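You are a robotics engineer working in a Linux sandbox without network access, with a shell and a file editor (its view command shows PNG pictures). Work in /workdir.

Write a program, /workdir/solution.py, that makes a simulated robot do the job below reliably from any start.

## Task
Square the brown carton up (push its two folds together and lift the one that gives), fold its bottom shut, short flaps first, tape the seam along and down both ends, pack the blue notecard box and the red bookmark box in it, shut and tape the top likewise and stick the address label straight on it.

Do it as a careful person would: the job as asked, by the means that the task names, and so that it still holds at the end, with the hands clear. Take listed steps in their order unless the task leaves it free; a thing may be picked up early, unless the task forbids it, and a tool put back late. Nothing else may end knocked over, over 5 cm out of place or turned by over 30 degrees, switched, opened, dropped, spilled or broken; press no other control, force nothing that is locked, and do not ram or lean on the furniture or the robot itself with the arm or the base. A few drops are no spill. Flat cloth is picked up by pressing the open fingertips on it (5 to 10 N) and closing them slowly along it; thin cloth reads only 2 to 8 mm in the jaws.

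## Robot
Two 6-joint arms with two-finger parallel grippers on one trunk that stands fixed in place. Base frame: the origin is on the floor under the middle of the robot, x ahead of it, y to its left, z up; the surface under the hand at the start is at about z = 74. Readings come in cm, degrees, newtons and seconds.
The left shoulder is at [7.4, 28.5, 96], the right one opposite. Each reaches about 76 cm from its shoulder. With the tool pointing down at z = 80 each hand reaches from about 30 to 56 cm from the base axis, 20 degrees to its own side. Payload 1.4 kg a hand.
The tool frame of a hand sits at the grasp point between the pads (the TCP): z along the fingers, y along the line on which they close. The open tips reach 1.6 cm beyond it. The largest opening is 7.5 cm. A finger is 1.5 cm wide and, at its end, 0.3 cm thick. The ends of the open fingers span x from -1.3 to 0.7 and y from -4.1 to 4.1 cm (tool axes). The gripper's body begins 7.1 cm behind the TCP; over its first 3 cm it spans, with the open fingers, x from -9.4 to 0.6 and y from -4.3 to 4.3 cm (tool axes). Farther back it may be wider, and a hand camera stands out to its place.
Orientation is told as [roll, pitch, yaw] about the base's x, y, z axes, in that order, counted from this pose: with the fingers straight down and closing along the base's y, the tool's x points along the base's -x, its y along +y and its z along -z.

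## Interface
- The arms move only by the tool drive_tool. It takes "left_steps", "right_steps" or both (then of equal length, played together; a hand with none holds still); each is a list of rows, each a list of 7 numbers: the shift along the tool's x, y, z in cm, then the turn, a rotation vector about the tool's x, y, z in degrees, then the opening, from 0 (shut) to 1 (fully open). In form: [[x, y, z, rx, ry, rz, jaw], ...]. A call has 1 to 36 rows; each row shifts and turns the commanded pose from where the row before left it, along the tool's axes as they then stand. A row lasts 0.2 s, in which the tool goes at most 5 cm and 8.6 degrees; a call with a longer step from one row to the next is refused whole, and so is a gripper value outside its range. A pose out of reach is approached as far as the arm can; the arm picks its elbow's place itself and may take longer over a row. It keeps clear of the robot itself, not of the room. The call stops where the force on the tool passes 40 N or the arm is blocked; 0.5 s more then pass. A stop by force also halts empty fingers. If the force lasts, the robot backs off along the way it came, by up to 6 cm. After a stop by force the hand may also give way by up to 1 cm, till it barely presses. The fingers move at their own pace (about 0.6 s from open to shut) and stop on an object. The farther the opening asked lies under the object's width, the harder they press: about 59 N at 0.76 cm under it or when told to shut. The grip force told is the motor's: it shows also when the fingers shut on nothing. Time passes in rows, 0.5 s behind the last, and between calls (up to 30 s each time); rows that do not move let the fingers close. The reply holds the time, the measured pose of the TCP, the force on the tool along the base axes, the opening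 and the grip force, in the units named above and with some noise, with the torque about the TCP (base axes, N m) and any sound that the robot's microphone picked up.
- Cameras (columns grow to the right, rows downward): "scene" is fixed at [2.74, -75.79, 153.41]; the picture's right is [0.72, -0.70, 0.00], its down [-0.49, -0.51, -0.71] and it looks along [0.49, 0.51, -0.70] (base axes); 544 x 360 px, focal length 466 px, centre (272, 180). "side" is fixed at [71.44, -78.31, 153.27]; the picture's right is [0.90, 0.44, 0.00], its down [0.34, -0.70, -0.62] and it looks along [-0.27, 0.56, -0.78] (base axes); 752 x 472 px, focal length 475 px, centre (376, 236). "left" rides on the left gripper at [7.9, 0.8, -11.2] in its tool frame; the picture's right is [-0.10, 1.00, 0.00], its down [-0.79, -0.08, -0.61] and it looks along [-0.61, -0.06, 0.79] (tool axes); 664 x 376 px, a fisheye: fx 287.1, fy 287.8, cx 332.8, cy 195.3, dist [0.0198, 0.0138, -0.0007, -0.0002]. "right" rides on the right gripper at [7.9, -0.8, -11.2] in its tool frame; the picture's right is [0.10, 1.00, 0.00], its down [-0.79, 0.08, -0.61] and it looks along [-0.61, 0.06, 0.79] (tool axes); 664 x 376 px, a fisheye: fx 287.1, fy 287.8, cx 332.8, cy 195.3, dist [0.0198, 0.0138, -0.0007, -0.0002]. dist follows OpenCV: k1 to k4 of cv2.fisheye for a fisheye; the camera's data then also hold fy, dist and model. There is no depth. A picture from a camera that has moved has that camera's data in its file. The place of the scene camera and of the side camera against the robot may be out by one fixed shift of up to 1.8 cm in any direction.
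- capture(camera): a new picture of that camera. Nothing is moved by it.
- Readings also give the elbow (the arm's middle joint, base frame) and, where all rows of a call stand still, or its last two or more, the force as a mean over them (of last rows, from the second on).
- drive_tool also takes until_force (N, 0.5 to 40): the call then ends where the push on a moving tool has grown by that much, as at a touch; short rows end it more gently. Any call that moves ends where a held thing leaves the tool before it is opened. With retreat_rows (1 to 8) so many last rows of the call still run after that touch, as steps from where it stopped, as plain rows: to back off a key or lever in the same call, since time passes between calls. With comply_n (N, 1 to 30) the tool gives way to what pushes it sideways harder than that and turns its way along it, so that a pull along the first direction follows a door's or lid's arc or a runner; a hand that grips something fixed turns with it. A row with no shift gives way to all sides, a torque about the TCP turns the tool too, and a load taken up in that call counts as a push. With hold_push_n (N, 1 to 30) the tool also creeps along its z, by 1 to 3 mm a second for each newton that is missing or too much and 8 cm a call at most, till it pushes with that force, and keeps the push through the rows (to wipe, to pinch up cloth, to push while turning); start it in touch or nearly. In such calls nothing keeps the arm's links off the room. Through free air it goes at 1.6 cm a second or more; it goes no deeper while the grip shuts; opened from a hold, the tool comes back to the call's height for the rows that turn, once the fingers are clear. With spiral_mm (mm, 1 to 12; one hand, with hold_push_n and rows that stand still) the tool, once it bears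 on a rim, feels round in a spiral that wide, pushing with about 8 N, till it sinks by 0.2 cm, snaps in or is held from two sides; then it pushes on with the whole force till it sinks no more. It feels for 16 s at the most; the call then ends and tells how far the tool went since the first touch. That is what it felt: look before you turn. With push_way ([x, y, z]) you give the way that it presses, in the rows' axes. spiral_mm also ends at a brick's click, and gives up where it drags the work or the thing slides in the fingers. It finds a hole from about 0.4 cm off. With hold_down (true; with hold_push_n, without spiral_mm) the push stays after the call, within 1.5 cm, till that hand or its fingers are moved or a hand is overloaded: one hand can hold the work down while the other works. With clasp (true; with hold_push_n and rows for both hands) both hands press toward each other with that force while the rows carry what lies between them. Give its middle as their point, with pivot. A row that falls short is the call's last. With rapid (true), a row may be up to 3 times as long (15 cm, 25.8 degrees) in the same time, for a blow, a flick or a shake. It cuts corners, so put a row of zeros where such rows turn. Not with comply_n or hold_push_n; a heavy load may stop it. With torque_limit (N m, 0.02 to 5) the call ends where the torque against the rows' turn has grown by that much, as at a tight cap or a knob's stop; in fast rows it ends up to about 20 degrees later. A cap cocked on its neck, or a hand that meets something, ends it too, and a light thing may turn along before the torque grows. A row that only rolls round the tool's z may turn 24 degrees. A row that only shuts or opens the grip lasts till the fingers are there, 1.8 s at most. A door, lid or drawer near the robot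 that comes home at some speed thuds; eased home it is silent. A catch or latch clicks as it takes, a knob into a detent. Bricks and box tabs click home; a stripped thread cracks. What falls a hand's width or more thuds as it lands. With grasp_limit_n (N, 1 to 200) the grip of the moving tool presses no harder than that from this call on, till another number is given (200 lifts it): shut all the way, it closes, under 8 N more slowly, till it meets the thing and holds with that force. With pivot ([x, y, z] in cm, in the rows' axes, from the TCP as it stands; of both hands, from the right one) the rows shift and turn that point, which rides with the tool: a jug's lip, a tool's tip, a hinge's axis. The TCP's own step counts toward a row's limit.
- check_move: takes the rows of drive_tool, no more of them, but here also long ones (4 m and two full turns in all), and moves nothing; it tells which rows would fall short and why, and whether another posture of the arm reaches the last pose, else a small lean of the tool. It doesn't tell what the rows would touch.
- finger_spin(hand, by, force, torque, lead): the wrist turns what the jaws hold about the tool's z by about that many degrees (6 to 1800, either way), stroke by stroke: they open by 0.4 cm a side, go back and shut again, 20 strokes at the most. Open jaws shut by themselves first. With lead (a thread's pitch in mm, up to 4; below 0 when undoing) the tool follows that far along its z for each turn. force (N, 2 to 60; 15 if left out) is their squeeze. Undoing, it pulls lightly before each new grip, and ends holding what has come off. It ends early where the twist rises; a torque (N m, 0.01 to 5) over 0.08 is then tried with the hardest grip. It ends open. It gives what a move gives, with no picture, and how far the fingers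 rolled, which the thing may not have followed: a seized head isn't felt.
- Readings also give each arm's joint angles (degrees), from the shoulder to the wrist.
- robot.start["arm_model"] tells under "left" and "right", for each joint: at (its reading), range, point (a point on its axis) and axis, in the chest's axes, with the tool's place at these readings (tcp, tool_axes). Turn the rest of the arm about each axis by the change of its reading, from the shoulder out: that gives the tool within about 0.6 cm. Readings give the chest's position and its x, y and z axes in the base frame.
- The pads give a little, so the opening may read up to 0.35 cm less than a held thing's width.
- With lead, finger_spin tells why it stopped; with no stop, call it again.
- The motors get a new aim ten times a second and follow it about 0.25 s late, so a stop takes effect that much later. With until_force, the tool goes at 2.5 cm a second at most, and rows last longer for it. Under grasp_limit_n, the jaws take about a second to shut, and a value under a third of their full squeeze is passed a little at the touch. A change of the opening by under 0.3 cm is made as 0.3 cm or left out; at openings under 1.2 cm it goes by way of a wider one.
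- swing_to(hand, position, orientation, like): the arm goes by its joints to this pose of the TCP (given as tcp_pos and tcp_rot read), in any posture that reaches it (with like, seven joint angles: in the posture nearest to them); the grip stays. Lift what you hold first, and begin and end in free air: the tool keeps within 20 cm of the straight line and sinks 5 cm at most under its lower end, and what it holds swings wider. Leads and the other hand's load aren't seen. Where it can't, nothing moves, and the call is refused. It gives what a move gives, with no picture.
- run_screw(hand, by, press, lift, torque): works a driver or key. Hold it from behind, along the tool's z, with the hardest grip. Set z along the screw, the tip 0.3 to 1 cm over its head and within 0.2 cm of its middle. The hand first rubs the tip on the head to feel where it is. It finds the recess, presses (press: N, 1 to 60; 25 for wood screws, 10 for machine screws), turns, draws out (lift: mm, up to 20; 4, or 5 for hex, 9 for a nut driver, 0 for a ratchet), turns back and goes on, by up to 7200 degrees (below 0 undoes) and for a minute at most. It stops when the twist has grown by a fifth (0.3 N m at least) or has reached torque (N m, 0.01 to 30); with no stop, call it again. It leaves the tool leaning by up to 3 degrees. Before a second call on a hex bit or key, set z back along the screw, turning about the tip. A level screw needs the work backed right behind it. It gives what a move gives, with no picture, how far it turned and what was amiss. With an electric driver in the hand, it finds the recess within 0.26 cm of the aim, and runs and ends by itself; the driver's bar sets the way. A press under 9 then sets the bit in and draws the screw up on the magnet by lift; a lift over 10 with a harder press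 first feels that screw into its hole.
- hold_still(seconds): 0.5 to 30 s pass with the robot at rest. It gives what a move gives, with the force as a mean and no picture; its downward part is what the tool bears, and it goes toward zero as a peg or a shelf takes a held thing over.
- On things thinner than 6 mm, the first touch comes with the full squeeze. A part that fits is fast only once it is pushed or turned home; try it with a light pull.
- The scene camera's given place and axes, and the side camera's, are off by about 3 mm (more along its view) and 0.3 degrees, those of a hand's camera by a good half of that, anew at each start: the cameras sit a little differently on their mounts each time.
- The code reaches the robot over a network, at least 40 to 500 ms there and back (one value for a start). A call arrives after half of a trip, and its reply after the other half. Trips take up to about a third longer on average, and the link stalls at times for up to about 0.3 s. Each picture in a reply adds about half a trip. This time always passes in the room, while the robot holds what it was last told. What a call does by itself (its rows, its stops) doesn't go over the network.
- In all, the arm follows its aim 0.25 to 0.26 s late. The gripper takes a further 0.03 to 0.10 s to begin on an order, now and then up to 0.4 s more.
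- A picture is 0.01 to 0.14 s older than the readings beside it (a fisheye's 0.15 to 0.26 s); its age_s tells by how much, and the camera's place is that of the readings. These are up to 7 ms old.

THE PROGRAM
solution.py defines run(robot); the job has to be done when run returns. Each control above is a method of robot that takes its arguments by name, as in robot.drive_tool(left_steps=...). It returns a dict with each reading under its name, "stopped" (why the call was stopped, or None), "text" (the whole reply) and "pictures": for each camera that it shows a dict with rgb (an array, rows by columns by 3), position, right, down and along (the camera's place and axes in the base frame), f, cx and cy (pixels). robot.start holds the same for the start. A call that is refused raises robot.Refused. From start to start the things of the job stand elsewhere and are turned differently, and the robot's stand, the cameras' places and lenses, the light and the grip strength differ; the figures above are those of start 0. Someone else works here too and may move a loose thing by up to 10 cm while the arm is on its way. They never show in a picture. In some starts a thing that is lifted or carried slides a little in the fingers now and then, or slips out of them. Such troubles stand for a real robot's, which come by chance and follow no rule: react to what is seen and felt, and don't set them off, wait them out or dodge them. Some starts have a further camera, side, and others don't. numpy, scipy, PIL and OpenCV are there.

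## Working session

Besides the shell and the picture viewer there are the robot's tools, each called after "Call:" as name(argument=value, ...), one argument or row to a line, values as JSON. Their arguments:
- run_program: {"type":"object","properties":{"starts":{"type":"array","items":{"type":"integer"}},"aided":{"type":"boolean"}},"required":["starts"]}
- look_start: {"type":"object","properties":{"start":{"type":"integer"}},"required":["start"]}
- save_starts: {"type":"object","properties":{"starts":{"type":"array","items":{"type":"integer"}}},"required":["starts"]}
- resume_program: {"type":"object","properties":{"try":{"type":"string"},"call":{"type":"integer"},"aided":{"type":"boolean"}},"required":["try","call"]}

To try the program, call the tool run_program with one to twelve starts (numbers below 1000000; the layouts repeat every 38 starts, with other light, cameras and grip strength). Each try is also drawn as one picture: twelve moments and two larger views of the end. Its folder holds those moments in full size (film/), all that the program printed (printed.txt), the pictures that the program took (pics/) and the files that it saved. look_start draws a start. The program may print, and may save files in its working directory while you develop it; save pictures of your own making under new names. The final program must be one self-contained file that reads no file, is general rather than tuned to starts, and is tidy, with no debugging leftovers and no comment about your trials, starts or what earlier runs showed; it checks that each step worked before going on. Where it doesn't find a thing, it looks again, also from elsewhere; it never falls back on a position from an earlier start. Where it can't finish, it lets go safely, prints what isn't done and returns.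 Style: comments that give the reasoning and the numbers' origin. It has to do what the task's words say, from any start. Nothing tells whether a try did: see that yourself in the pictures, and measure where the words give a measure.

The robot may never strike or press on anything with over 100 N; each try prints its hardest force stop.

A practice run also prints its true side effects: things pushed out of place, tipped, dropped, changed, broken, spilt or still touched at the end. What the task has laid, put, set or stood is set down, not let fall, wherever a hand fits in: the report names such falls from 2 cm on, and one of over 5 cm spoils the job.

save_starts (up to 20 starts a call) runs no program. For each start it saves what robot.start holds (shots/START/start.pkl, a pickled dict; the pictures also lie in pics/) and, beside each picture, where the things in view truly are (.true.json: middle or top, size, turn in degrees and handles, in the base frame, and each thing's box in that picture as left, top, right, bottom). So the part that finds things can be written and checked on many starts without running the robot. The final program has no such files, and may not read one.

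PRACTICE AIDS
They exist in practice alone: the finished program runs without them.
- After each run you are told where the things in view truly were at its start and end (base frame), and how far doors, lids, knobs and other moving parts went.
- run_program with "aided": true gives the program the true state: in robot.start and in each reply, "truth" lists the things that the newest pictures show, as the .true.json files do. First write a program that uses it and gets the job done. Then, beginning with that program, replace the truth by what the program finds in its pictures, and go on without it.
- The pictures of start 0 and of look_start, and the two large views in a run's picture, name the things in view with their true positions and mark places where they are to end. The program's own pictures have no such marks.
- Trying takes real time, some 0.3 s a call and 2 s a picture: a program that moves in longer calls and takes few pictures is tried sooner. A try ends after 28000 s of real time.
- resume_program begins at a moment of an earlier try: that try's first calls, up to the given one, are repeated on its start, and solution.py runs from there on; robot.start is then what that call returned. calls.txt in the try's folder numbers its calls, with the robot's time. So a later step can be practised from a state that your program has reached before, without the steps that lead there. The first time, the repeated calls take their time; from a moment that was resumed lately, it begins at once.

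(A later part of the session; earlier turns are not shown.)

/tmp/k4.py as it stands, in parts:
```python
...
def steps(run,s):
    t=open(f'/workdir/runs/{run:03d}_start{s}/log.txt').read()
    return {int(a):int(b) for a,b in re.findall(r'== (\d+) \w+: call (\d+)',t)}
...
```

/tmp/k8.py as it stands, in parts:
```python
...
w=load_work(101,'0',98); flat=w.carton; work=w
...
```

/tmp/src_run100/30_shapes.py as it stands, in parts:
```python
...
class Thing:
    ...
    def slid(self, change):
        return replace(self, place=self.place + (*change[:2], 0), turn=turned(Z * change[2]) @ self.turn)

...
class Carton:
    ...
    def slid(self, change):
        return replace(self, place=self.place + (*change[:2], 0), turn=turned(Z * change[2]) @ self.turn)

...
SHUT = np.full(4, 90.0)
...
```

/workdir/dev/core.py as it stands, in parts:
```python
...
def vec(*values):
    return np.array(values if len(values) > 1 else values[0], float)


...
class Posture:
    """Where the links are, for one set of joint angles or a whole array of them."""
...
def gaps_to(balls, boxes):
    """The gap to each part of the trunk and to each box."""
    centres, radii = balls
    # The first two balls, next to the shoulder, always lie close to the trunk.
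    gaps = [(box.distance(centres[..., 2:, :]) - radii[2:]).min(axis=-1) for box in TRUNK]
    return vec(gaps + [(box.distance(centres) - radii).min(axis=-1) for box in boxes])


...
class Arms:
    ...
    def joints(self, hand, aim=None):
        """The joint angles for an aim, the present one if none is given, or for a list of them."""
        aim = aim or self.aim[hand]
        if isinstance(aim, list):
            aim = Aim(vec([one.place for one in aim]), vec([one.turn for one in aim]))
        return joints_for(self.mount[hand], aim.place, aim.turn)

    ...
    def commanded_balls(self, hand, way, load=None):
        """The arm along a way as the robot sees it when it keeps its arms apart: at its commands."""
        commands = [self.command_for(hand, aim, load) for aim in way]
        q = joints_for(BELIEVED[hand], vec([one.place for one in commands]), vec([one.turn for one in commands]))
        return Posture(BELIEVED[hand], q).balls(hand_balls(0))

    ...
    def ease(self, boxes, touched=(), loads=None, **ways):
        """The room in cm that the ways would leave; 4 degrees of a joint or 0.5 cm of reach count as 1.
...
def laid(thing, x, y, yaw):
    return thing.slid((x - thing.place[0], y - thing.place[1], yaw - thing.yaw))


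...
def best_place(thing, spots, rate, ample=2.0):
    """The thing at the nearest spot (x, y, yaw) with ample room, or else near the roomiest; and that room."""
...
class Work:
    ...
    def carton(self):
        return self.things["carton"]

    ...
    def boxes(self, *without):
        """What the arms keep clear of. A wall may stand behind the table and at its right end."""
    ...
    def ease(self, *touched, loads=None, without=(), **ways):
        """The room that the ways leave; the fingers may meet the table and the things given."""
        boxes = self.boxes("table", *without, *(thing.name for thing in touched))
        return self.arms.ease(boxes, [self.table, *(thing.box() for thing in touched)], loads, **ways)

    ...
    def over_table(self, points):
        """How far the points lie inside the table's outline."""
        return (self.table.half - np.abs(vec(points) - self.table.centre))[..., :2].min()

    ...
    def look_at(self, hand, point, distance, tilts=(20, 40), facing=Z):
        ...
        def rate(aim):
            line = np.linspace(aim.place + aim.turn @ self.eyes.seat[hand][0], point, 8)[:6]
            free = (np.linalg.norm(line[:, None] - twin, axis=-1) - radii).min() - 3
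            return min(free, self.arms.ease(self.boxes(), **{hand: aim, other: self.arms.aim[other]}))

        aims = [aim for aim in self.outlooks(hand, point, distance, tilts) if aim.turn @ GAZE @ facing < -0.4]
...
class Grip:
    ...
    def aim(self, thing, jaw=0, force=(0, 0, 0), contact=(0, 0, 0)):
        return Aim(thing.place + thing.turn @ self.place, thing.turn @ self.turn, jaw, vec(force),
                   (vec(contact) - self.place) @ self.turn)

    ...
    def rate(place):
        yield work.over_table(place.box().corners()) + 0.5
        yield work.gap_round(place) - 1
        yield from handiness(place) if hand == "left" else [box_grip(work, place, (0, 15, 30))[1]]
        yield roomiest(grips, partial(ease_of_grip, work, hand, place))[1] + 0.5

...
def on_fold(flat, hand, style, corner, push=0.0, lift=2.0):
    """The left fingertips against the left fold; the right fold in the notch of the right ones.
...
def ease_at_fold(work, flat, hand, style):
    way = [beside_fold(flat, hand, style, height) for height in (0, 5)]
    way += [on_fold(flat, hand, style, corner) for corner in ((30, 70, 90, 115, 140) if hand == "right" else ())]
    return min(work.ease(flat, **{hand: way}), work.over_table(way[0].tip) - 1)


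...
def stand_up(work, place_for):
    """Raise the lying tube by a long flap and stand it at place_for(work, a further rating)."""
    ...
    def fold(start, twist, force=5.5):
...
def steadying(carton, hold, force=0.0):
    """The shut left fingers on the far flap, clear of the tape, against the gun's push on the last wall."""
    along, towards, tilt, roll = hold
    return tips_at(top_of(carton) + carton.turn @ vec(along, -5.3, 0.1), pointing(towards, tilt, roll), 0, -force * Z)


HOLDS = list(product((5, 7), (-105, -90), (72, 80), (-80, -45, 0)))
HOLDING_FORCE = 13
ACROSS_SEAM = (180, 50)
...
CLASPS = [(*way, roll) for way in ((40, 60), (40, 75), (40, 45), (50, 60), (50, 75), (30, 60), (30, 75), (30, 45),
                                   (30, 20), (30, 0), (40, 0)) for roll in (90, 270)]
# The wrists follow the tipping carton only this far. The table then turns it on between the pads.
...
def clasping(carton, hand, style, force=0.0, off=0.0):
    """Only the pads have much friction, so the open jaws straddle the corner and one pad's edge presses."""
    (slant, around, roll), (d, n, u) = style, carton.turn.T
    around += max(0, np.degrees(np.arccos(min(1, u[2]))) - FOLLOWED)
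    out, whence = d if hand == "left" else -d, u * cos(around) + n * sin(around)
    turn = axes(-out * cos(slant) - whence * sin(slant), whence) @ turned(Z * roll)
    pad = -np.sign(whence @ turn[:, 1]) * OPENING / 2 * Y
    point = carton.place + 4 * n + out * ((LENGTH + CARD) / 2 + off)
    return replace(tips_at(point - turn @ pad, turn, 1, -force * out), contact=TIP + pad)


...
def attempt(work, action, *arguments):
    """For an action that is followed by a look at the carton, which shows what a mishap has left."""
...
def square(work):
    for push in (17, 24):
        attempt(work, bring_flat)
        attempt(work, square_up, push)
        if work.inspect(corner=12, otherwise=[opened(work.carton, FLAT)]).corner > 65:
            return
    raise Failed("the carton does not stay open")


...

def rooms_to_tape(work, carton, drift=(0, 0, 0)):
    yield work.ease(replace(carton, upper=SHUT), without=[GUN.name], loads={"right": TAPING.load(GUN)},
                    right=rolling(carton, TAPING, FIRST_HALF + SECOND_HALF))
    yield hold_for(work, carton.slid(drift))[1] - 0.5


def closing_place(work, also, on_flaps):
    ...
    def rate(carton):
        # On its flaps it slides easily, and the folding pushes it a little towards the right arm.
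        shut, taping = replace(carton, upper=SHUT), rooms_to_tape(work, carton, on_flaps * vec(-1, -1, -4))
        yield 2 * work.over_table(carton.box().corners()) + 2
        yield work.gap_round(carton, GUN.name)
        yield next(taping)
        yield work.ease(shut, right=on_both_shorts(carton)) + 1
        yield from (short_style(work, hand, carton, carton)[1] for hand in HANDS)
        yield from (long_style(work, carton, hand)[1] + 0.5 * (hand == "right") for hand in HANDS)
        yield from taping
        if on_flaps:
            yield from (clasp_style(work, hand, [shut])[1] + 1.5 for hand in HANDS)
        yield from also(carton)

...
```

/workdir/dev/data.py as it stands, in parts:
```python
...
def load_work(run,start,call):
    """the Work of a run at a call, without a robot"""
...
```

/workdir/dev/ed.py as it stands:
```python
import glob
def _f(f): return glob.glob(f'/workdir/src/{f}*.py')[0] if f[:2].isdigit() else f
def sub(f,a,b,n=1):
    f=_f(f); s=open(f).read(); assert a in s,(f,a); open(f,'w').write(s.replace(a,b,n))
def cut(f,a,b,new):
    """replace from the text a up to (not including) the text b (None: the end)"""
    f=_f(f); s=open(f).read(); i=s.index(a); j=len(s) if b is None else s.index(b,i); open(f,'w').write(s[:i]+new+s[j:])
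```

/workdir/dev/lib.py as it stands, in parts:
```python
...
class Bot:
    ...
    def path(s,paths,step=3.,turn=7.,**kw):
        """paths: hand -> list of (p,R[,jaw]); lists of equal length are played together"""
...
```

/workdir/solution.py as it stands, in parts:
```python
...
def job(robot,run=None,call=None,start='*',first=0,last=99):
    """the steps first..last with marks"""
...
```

```bash
cd /workdir && cp -r src /tmp/src_run101 && PYTHONPATH=dev python3 - <<'E'
from ed import *
sub('70','vec(along, -5.3, 0.1)','vec(along, -5, 0.1)')
sub('70','HOLDING_FORCE = 13','HOLDING_FORCE = 17')
sub('75','''(30, 20), (30, 0), (40, 0)) for roll in (90, 270)]''','''(30, 20), (30, 0), (40, 0), (60, 60), (60, 75)) for roll in (90, 270)]''')
sub('75','point = carton.place + 4 * n + out','point = carton.place + (4 if slant < 55 else 5) * n + out')
sub('90','''def rooms_to_tape(work, carton, drift=(0, 0, 0)):''','''def rooms_to_tape(work, carton, twist=0):''')
sub('90','''carton.slid(drift))[1]''','''carton.slid((0, 0, twist)))[1]''')
sub('90','''        # On its flaps it slides easily, and the folding pushes it a little towards the right arm.
        shut, taping = replace(carton, upper=SHUT), rooms_to_tape(work, carton, on_flaps * vec(-1, -1, -4))
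''','''        # On its flaps it slides easily: the folding draws it 2 cm nearer and turns it by 1 to 5 degrees.
        taping = rooms_to_tape(work, carton.slid((-2.2, 0, -1)), -4) if on_flaps else rooms_to_tape(work, carton)
        shut = replace(carton, upper=SHUT)
''')
sub('90','''        attempt(work, bring_flat)
''','''        attempt(work, partial(persist, tries=2), bring_flat)
''')
sub('40','''            return min(free, self.arms.ease(self.boxes(), **{hand: aim, other: self.arms.aim[other]}))
''','''            # The robot keeps the camera 7 cm from the middle of its own upper arm.
            arm = Posture(self.arms.mount[hand], self.arms.joints(hand, aim))
            yield min(free, np.linalg.norm(np.linspace(arm.shoulder, arm.elbow, 9) - line[0], axis=1).min() - 7)
            yield self.arms.ease(self.boxes(), **{hand: aim, other: self.arms.aim[other]})
''')
sub('60','''    return min(work.ease(flat, **{hand: way}), work.over_table(way[0].tip) - 1)
''','''    yield min(work.ease(flat, **{hand: way}), work.over_table(way[0].tip) - 1)
    # The robot keeps its commands clear of the trunk, and they lie well beyond the fold.
    yield gaps_to(work.arms.commanded_balls(hand, [on_fold(flat, hand, style, 7, 17)]), []).min() + 2
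''')
E
grep -n "ease_at_fold" src/*.py dev/*.py | grep -v "^dev/core"; grep -n "def slid" -A8 src/30_shapes.py | head -40; cat x/full.py; cat dev/build.py; wc -l dev/mock.py
```

```text
src/60_square.py:45:def ease_at_fold(work, flat, hand, style):
src/60_square.py:62:                           lambda style: ease_at_fold(work, flat, hand, style)) for hand in HANDS}
src/60_square.py:239:            yield roomiest(AT_FOLDS[hand], partial(ease_at_fold, work, flat, hand), ample=3)[1]
128:    def slid(self, change):
129-        return replace(self, place=self.place + (*change[:2], 0), turn=turned(Z * change[2]) @ self.turn)
130-
131-    def tumbled(self, change):
132-        return replace(self, place=self.place + change[:3], turn=turned(change[3:]) @ self.turn)
133-
134-    @property
135-    def yaw(self):
136-        return heading(self.turn[:, 0])
--
240:    def slid(self, change):
241-        return replace(self, place=self.place + (*change[:2], 0), turn=turned(Z * change[2]) @ self.turn)
242-
243-    def bent(self, change):
244-        """Slid, with its corner angle changed, and the upper flaps if the change goes on."""
245-        corner = self.corner + change[3]
246-        rise = self.turn[2, 1] * WIDTH / 2 * (sin(corner) - sin(self.corner))
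247-        return replace(self, place=self.place + rise * Z, corner=corner,
248-                       upper=self.upper + (change[4:] if len(change) > 4 else 0)).slid(change)
NOSIDE=(25,35,12,36,10,21)
def run(robot): job(robot)
"""python3 dev/build.py [experiment.py]: solution.py = src/*.py (+ the dev harness and an experiment)"""
import sys,glob
s=''.join(open(f).read() for f in sorted(glob.glob('/workdir/src/*.py')))
open('/workdir/dev/core.py','w').write(s)
if len(sys.argv)>1: s+='\n'+open('/workdir/dev/harness.py').read()+'\n'+open(sys.argv[1]).read()+'''
_run=run
def run(robot):
    if not LIVE: return _run(robot)
    try: _run(robot)
    except Exception as e:
        import traceback; print('CRASH',repr(e),'>'.join(f'{f.name}:{f.lineno}' for f in traceback.extract_tb(e.__traceback__)[1:])); mark('crash')
'''
open('/workdir/solution.py','w').write(s.rstrip()+'\n')
66 dev/mock.py
```

```bash
cd /workdir && python3 dev/build.py x/full.py && cp /tmp/all.txt /tmp/all_prev.txt; cat dev/mock.py; (time timeout 570 python3 dev/mock.py 0 25 ) 2>&1 | cut -c1-400 | tail
```

```text
"""dry run of solution.py without physics: python3 dev/mock.py LAYOUT... [-v]   (a resumed experiment ignores LAYOUT)"""
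import sys,runpy,pickle,os,io,contextlib,traceback,time; sys.path.insert(0,'/workdir/dev')
import numpy as np, lib
from scipy.spatial.transform import Rotation as Ro
class Refused(Exception): pass
class Mock:
    Refused=Refused
    def __init__(s,n):
        s.start=pickle.load(open(f'/workdir/shots/{n}/start.pkl','rb')); s.r=dict(s.start); s.n=s.rows=s.pics=0
        s.cmd={h:(np.array(s.r[h+'_tcp_pos']),lib.rpy2R(s.r[h+'_tcp_rot'])) for h in('left','right')}
    def resume(s,r,command):
        s.start={**s.start,**r}; s.r=dict(s.start); s.cmd={h:(a.place,a.turn) for h,a in command.items()}
    def rep(s):
        s.n+=1; s.r=dict(s.r); s.r['t']+=1
        for h,(p,R) in s.cmd.items(): s.r[h+'_tcp_pos']=list(p); s.r[h+'_tcp_rot']=list(lib.R2rpy(R))
        s.r['stopped']=None; s.r['heard']='rip'; return s.r
    def swing_to(s,**k): return s.rep()
    def drive_tool(s,left_steps=None,right_steps=None,**kw):
        s.rows+=len(left_steps or right_steps)
        assert not(left_steps and right_steps) or len(left_steps)==len(right_steps)
        for h,rows in(('left',left_steps),('right',right_steps)):
            if rows is None: continue
            assert 1<=len(rows)<=36
            p,R=s.cmd[h]
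            for r in rows:
                r=np.array(r); assert np.linalg.norm(r[:3])<=5 and np.linalg.norm(r[3:6])<=8.6 and 0<=r[6]<=1,r
                p=p+R@r[:3]; R=R@Ro.from_rotvec(r[3:6],degrees=True).as_matrix()
            s.r[h+'_grip_width']=7.5*r[6]; s.cmd[h]=(p,R)
        return s.rep()
    def hold_still(s,seconds): return s.rep()
os.makedirs('/tmp/mock',exist_ok=True); os.chdir('/tmp/mock')
args=[a for a in sys.argv[1:] if a!='-v']
for n in(range(38) if args==['all'] else map(int,args or ['0'])):
    G={'__name__':'sol'}; sys.modules['sol']=type(sys)('sol'); exec(compile(open('/workdir/solution.py').read(),'/workdir/solution.py','exec'),G); g=type('g',(),G); m=Mock(n); W=G['Work']
    def survey(w):
        L=pickle.load(open('/workdir/dev/layouts.pkl','rb'))[n]; laid=G['laid']
        lo,hi=np.array((L['edge'],-78,64.)),np.array((95.7,max(L['gun'][1]+94,L['blue'][1]+8,L['red'][1]+8),74)); w.table=G['Box']((lo+hi)/2,np.eye(3),(hi-lo)/2)
        w.note(G['leaflet_at'](laid(G['LEAFLET_FOOT'],*L['leaf'])))
        for t,k in((G['GUN'],'gun'),(G['GOODS'][0],'blue'),(G['GOODS'][1],'red'),(G['LABEL'],'label')): w.note(laid(t,*L[k]))
        w.note(G['feeder_under'](w.things['label'])); w.note(G['lying_carton'](L['carton'][:2],L['carton'][2],G['FLAT'])); w.rest('left','right')
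    def picture(s,*c): m.pics+=len(c); return []
    G["STEPS"]=(("survey",survey),)+G["STEPS"][1:]; W.picture=picture; W.fit=lambda s,t,*a,**k:t; W.match=lambda *a:1; G["best_fit"]=lambda s,shape,spread:shape(0*spread); G["bare_share"]=lambda *a:0; G["lies_inside"]=lambda w,g:True; G["survey"]=survey; G["follow_wall"]=lambda *a:None; check=G['check']; choose=G['choose']; notes=[]
    G['check']=lambda ok,why: check(ok,why) if 'no room' in why else None
    def spy(what,c,rate,*a,**k):
        t=time.time(); r=choose(what,c,rate,*a,**k); e=G['least'](rate(r))
        if e<min(1.,k.get('ample',9)) or time.time()-t>8: notes.append(f'{what[:9]}={e:.1f}/{time.time()-t:.0f}s')
        return r
    bp=G['best_place']
    def spy2(thing,spots,rate,*a,**k):
        t=time.time(); r,e=bp(thing,spots,rate,*a,**k); f=sys._getframe(1); who=f.f_locals.get('what',f.f_code.co_name)[:9]
        if e<1.5 or time.time()-t>8 or '-v' in sys.argv:
            rs=[]
            for x in rate(r):
                rs.append(x)
                if x<=-1: break
            notes.append(f'{who}@{r.place[0]:.0f},{r.place[1]:.0f},{r.yaw:.0f}={e:.1f}#{np.argmin(rs)}/{time.time()-t:.0f}s')
        return r,e
    G['best_place']=spy2
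    if os.environ.get('TRACE'): G['Failed'].__init__=lambda e,*a:print('TRACE',a,'>'.join(f.name for f in traceback.extract_stack()[:-1] if 'solution' in f.filename))
    G['choose']=spy; G['MOCK']=True; t=time.time(); out=io.StringIO(); res='ok'
    with contextlib.redirect_stdout(sys.stdout if '-v' in sys.argv else out):
        try: G['run'](m)
        except Exception as e: res=f'{type(e).__name__} {e} @'+'>'.join(f'{f.name}:{f.lineno}' for f in traceback.extract_tb(e.__traceback__)[1:] if 'solution' in f.filename)
    pickle.dump(G['state'](G['W']),open(f'/tmp/mock/last{n}.pkl','wb')) if 'W' in G else None
    say=[l for l in out.getvalue().splitlines() if l.startswith(('Not done','Trying','Looking','>'))]
    print(n,res,f'{m.n}c {m.rows}r {m.pics}p {time.time()-t:.0f}s',*notes,*say)
0 ok 396c 3951r 144p 41s close the@42,-16,124=1.5#8/6s
25 ok 377c 3692r 133p 52s close the@45,-18,124=-0.2#0/14s close the@47,-20,124=1.5#8/16s > #27 carry blue by travel -0.2 lb44-label@5:-0.2 lb44-label f@7:-0.1

real	1m34.791s
user	1m31.486s
sys	0m0.514s
```

```bash
cd /workdir && grep "^25 " /tmp/all_prev.txt; cat > /tmp/c1.py <<'E'
import sys; sys.path.insert(0,'/workdir/dev')
from plan import *
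E
sed -n 1,60p dev/plan.py; cat /tmp/k4.py; python3 /tmp/k4.py 101 25 32 24 21 12 31
```

```text
25 ok 379c 47s close the@46,-18,124=0.1#8/12s close the@46,-20,127=1.4#0/14s > #27 carry blue by travel -0.2 lb44-label@5:-0.2 lb44-label f@7:-0.1
"""top views of layouts / Work states"""
import sys; sys.path.insert(0,'/workdir/dev')
from data import *
def layout(n):
    L=pickle.load(open('/workdir/dev/layouts.pkl','rb'))[n]; w=Work.__new__(Work); w.arms=Arms(Fake(n)); w.things={}; w.homes={}; w.carried={}
    lo,hi=np.array((L['edge'],-78,64.)),np.array((95.7,max(L['gun'][1]+94,L['blue'][1]+8,L['red'][1]+8),74)); w.table=Box((lo+hi)/2,np.eye(3),(hi-lo)/2)
    w.note(leaflet_at(laid(LEAFLET_FOOT,*L['leaf'])))
    for t,k in((GUN,'gun'),(GOODS[0],'blue'),(GOODS[1],'red'),(LABEL,'label')): w.note(laid(t,*L[k]))
    w.note(feeder_under(w.things['label'])); w.note(lying_carton(L['carton'][:2],L['carton'][2],FLAT)); return w
H=dict(vars(__import__('core'))); exec(open('/workdir/dev/harness.py').read(),H); why=H['why']
def last(n):
    w=Work.__new__(Work); w.arms=Arms(Fake(0)); w.eyes=Eyes.__new__(Eyes)
    for o,d in zip((w,w.arms,w.eyes),H['thaw'](pickle.load(open(f'/tmp/mock/last{n}.pkl','rb')))): o.__dict__.update(d)
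    return w
def draw(w,title='',k=2.6,extra=()):
    im=np.full((int(85*k),int(125*k),3),255,'u1'); px=lambda p:np.int32(np.c_[(45-p[:,1])*k,(95-p[:,0])*k])
    cv2.fillConvexPoly(im,cv2.convexHull(px(w.table.corners())),(215,215,215))
    for y in range(-70,50,10): cv2.line(im,*map(tuple,px(vec([(0,y),(99,y)])).tolist()),(190,190,190) if y else (120,120,120))
    for x in range(20,90,10): cv2.line(im,*map(tuple,px(vec([(x,-99),(x,99)])).tolist()),(190,190,190) if x!=50 else (120,120,120))
    C={'carton':(60,130,190),'tape gun':(0,0,150),'blue notecard box':(255,0,0),'red bookmark box':(0,0,255),'label':(255,255,255)}
    for n,t in sorted(w.things.items(),key=lambda a:a[0]=='label'):
        for p in t.parts(): cv2.fillConvexPoly(im,cv2.convexHull(px(p)),C.get(n,(90,90,90)))
    for t in extra: cv2.polylines(im,[cv2.convexHull(px(t.box().corners()))],1,(0,160,0))
    cv2.putText(im,str(title),(3,16),0,.55,(0,0,0),2); return im
def sheet(ims,c=4):
    ims=list(ims); ims+=[ims[0]*0]*(-len(ims)%c); cv2.imwrite('/workdir/v/a.png',np.vstack([np.hstack(ims[i:i+c]) for i in range(0,len(ims),c)]))
if __name__=='__main__': sheet(draw(layout(int(n)),n) for n in sys.argv[1:])
import sys; sys.path.insert(0,'/workdir/dev')
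from plan import *
import re,glob
def steps(run,s):
    t=open(f'/workdir/runs/{run:03d}_start{s}/log.txt').read()
    return {int(a):int(b) for a,b in re.findall(r'== (\d+) \w+: call (\d+)',t)}
def terms(work,carton):
    arms, load = work.arms, TAPING.load(GUN)
    way = rolling(carton, TAPING, SECOND_HALF)
    gun_arm = arms.commanded_balls("right", way, load)
    handle_end = vec([aim.place + aim.turn @ load.balls[0, :3] for aim in way])
    hold,room=hold_for(work,carton)
    steady = steadying(carton, hold, HOLDING_FORCE)
    left = Posture(arms.mount["left"], arms.joints("left", steady))
    d=np.linalg.norm(handle_end - (0.85 * left.forearm_root + 0.15 * left.knuckle), axis=1)-10.4
    g=gap_between(arms.commanded_balls("left", [steady]), gun_arm)-5.2
    return f'{carton.place[:2].round(1)} {carton.yaw:.0f} {hold} {room:.1f} elbow {g.min():.1f} handle {d.min():.1f} reach {next(rooms_to_tape(work,carton)):.1f}'
if __name__=='__main__':
  for s in sys.argv[2:]:
    run=int(sys.argv[1]); st=steps(run,s)
    for k in (6,13):
        if k in st:
            w=load_work(run,s,st[k]); e=load_work(run,s,st[k+1]).carton if k+1 in st else w.carton
            print(s,k,f'edge {w.edge:.1f}',terms(w,w.carton),'-> after',e.place[:2].round(1),round(e.yaw),st.get(k+1,0)-st[k])
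25 6 edge 33.7 [ 42.4 -17.2] 123 (7, -90, 72, -45) 1.8 elbow 2.1 handle 1.9 reach 4.5 -> after [ 44.8 -17.1] 135 76
32 6 edge 33.3 [ 42.5 -18.2] 118 (7, -90, 72, -80) 0.0 elbow 0.0 handle 0.0 reach 5.5 -> after [ 42.5 -18.2] 118 -306
24 6 edge 33.0 [ 42.4 -17.1] 116 (7, -90, 72, -80) -0.8 elbow -0.8 handle -0.7 reach 6.5 -> after [ 45.7 -15.6] 130 105
24 13 edge 33.0 [ 46.7 -15.6] 130 (5, -90, 72, -80) 2.5 elbow 3.6 handle 2.8 reach 5.2 -> after [ 47.  -15.9] 129 81
21 6 edge 33.0 [ 41.6 -13.6] 123 (7, -90, 72, -80) 0.7 elbow 0.9 handle 0.7 reach 6.3 -> after [ 41.6 -13.6] 123 -210
12 6 edge 34.0 [ 42.2 -14.1] 120 (7, -90, 80, 0) 0.5 elbow 0.5 handle 0.6 reach 6.0 -> after [ 42.4 -14.3] 122 75
12 13 edge 34.0 [ 46.2 -14.7] 131 (5, -105, 72, -80) 2.6 elbow 4.2 handle 2.9 reach 4.0 -> after [ 46.4 -14.6] 131 75
31 6 edge 33.3 [ 41.9 -13.5] 126 (7, -105, 80, 0) 1.7 elbow 1.7 handle 1.8 reach 5.8 -> after [ 42.5 -13.8] 128 85
31 13 edge 33.3 [ 46.2 -15.8] 131 (5, -105, 80, -80) 2.7 elbow 3.4 handle 2.8 reach 5.1 -> after [ 45.9 -16. ] 131 81
```

```bash
cd /workdir && cat > /tmp/c1.py <<'E'
import sys; sys.path.insert(0,'/workdir/dev'); sys.path.insert(0,'/tmp')
from plan import *
from k4 import steps
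import core
s=sys.argv[1]
st=steps(101,s); w=load_work(101,s,st[3]); print(st, w.edge, w.carton.place, w.carton.yaw)
def spy(what,thing,spots,rate):
    for x,y,yaw in product((44,45,46,47,48),(-20,-17,-14),(124,130)):
        p=laid(thing,x,y,yaw); print(x,y,yaw,' '.join(f'{r:5.1f}' for r in rate(p)))
    p,room=best_place(thing,spots,rate); print(p.place,p.yaw,room); return p
core.choose_place=spy
try: stand_up(w,partial(closing_place,on_flaps=True))
except Exception as e: print(repr(e))
E
python3 /tmp/c1.py 25
```

```text
{0: 55, 1: 71, 2: 103, 3: 146, 4: 162, 5: 206, 6: 236, 7: 312} 33.6666666666667 [43.68 -7.34 81.18] 108.63028308334874
44 -20 124  -1.5  13.3   3.9   8.6  -5.4   4.2   7.3   1.1   1.1   4.5   4.4   4.3   2.2
44 -20 130  -2.4  14.5   3.4   8.2  -5.4   4.2   7.3  -5.0   1.7   4.0   6.0   4.5   4.4
44 -17 124  -1.5  11.6   4.5   8.8   2.2   4.2   7.3   2.0  -0.1   4.5   5.7   4.1   5.6
44 -17 130  -2.4  12.6   3.9   8.4   2.6   4.2   7.3  -4.6   1.5   4.0   4.0   4.4   5.7
44 -14 124  -1.5   9.9   5.1   8.9   4.2   4.2   7.3   3.2  -1.4   4.5   6.6   4.0   5.7
44 -14 130  -2.4  10.7   4.5   8.7   3.4   4.2   7.3   1.1   1.4   4.0   6.2   4.2   5.7
45 -20 124   0.5  12.4   4.0   8.5  -5.4   4.2   7.3   0.7   0.9   5.2   4.4   4.2   9.4
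45 -20 130  -0.4  13.8   2.8   8.1  -5.4   4.2   7.3  -5.3   1.7   4.5   6.0   4.4   3.1
45 -17 124   0.5  10.8   4.6   8.8   3.2   4.2   7.3   1.7  -0.4   5.2   5.6   4.0   4.2
45 -17 130  -0.4  11.8   4.0   8.4   1.7   4.2   7.3  -5.0   1.5   4.5   3.7   4.2   5.7
45 -14 124   0.5   9.1   5.3   8.9   4.2   4.2   7.3   2.8  -1.5   5.2   6.5   3.8   5.7
45 -14 130  -0.4   9.9   4.6   8.6   3.3   4.2   7.3   0.7   1.0   4.5   6.0   4.0   5.7
46 -20 124   2.5  11.6   4.1   8.5  -5.4   4.2   7.3  -4.7   0.8   3.6   4.4   4.0   8.0
46 -20 130   1.6  13.0   1.5   8.1  -5.4   4.1   7.3  -5.8   1.5   5.2   6.1   4.2  10.6
46 -17 124   2.5   9.9   4.7   8.7   2.1   4.2   7.3   1.3  -0.6   3.6   5.5   3.8   2.7
46 -17 130   1.6  11.1   4.1   8.3   0.7   4.2   7.3  -5.5   1.4   5.2   3.5   4.1   5.2
46 -14 124   2.5   8.3   5.4   8.8   4.2   4.2   7.3   2.4  -1.6   3.6   6.5   3.7   5.7
46 -14 130   1.6   9.1   4.7   8.5   3.1   4.2   7.3  -4.8   0.7   5.2   5.8   3.9   5.7
47 -20 124   4.5  10.8   4.3   8.4  -5.4   4.2   7.3  -5.1   0.7   3.9   4.4   3.9   6.6
47 -20 130   3.6  12.2   0.2   8.0  -5.4   3.7   7.3  -6.3   1.5   3.9   6.2   4.1   9.2
47 -17 124   4.5   9.1   4.8   8.6   1.1   4.2   7.3   0.9  -0.8   3.9   5.4   3.7   9.7
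47 -17 130   3.6  10.3   3.6   8.2  -5.4   3.9   7.3  -6.0   1.4   3.9   7.2   3.9   3.7
47 -14 124   4.5   7.4   5.5   8.7   3.5   4.2   7.3   2.0  -1.5   3.9   6.5   3.5   4.3
47 -14 130   3.6   8.4   4.8   8.4   2.2   4.1   7.3  -5.3   0.5   3.9   5.6   3.7   5.7
48 -20 124   6.5  10.0   4.4   8.3  -5.4   4.2   7.3  -5.6   0.5   4.9   4.3   3.7   5.1
48 -20 130   5.6  11.5  -5.4   7.9  -5.4   3.1   7.3  -6.9   1.5   4.3   6.3   3.9   7.8
48 -17 124   6.5   8.3   4.9   8.5  -5.4   4.2   7.3  -4.6  -0.9   4.9   5.4   3.5   8.2
48 -17 130   5.6   9.5   2.2   8.1  -5.4   3.3   7.3  -6.7   1.3   4.3   7.2   3.8   2.3
48 -14 124   6.5   6.6   5.6   8.6   2.4   4.2   7.3   1.5  -1.5   4.9   6.4   3.4   2.8
48 -14 130   5.6   7.6   4.9   8.3   3.1   3.4   7.3  -6.0   0.3   4.3   5.3   3.6   5.4
[ 45.67 -13.    86.2 ] 130.0 0.39215248999807883
AttributeError("'Fake' object has no attribute 'drive_tool'")
```

```bash
cd /workdir && cat > x/full.py <<'E'
NOSIDE=(25,32,12,48,59)
def run(robot): job(robot)
E
python3 dev/build.py x/full.py && mkdir -p /tmp/mockrun && cp solution.py /tmp/mockrun/
```

```text
(no output)
```

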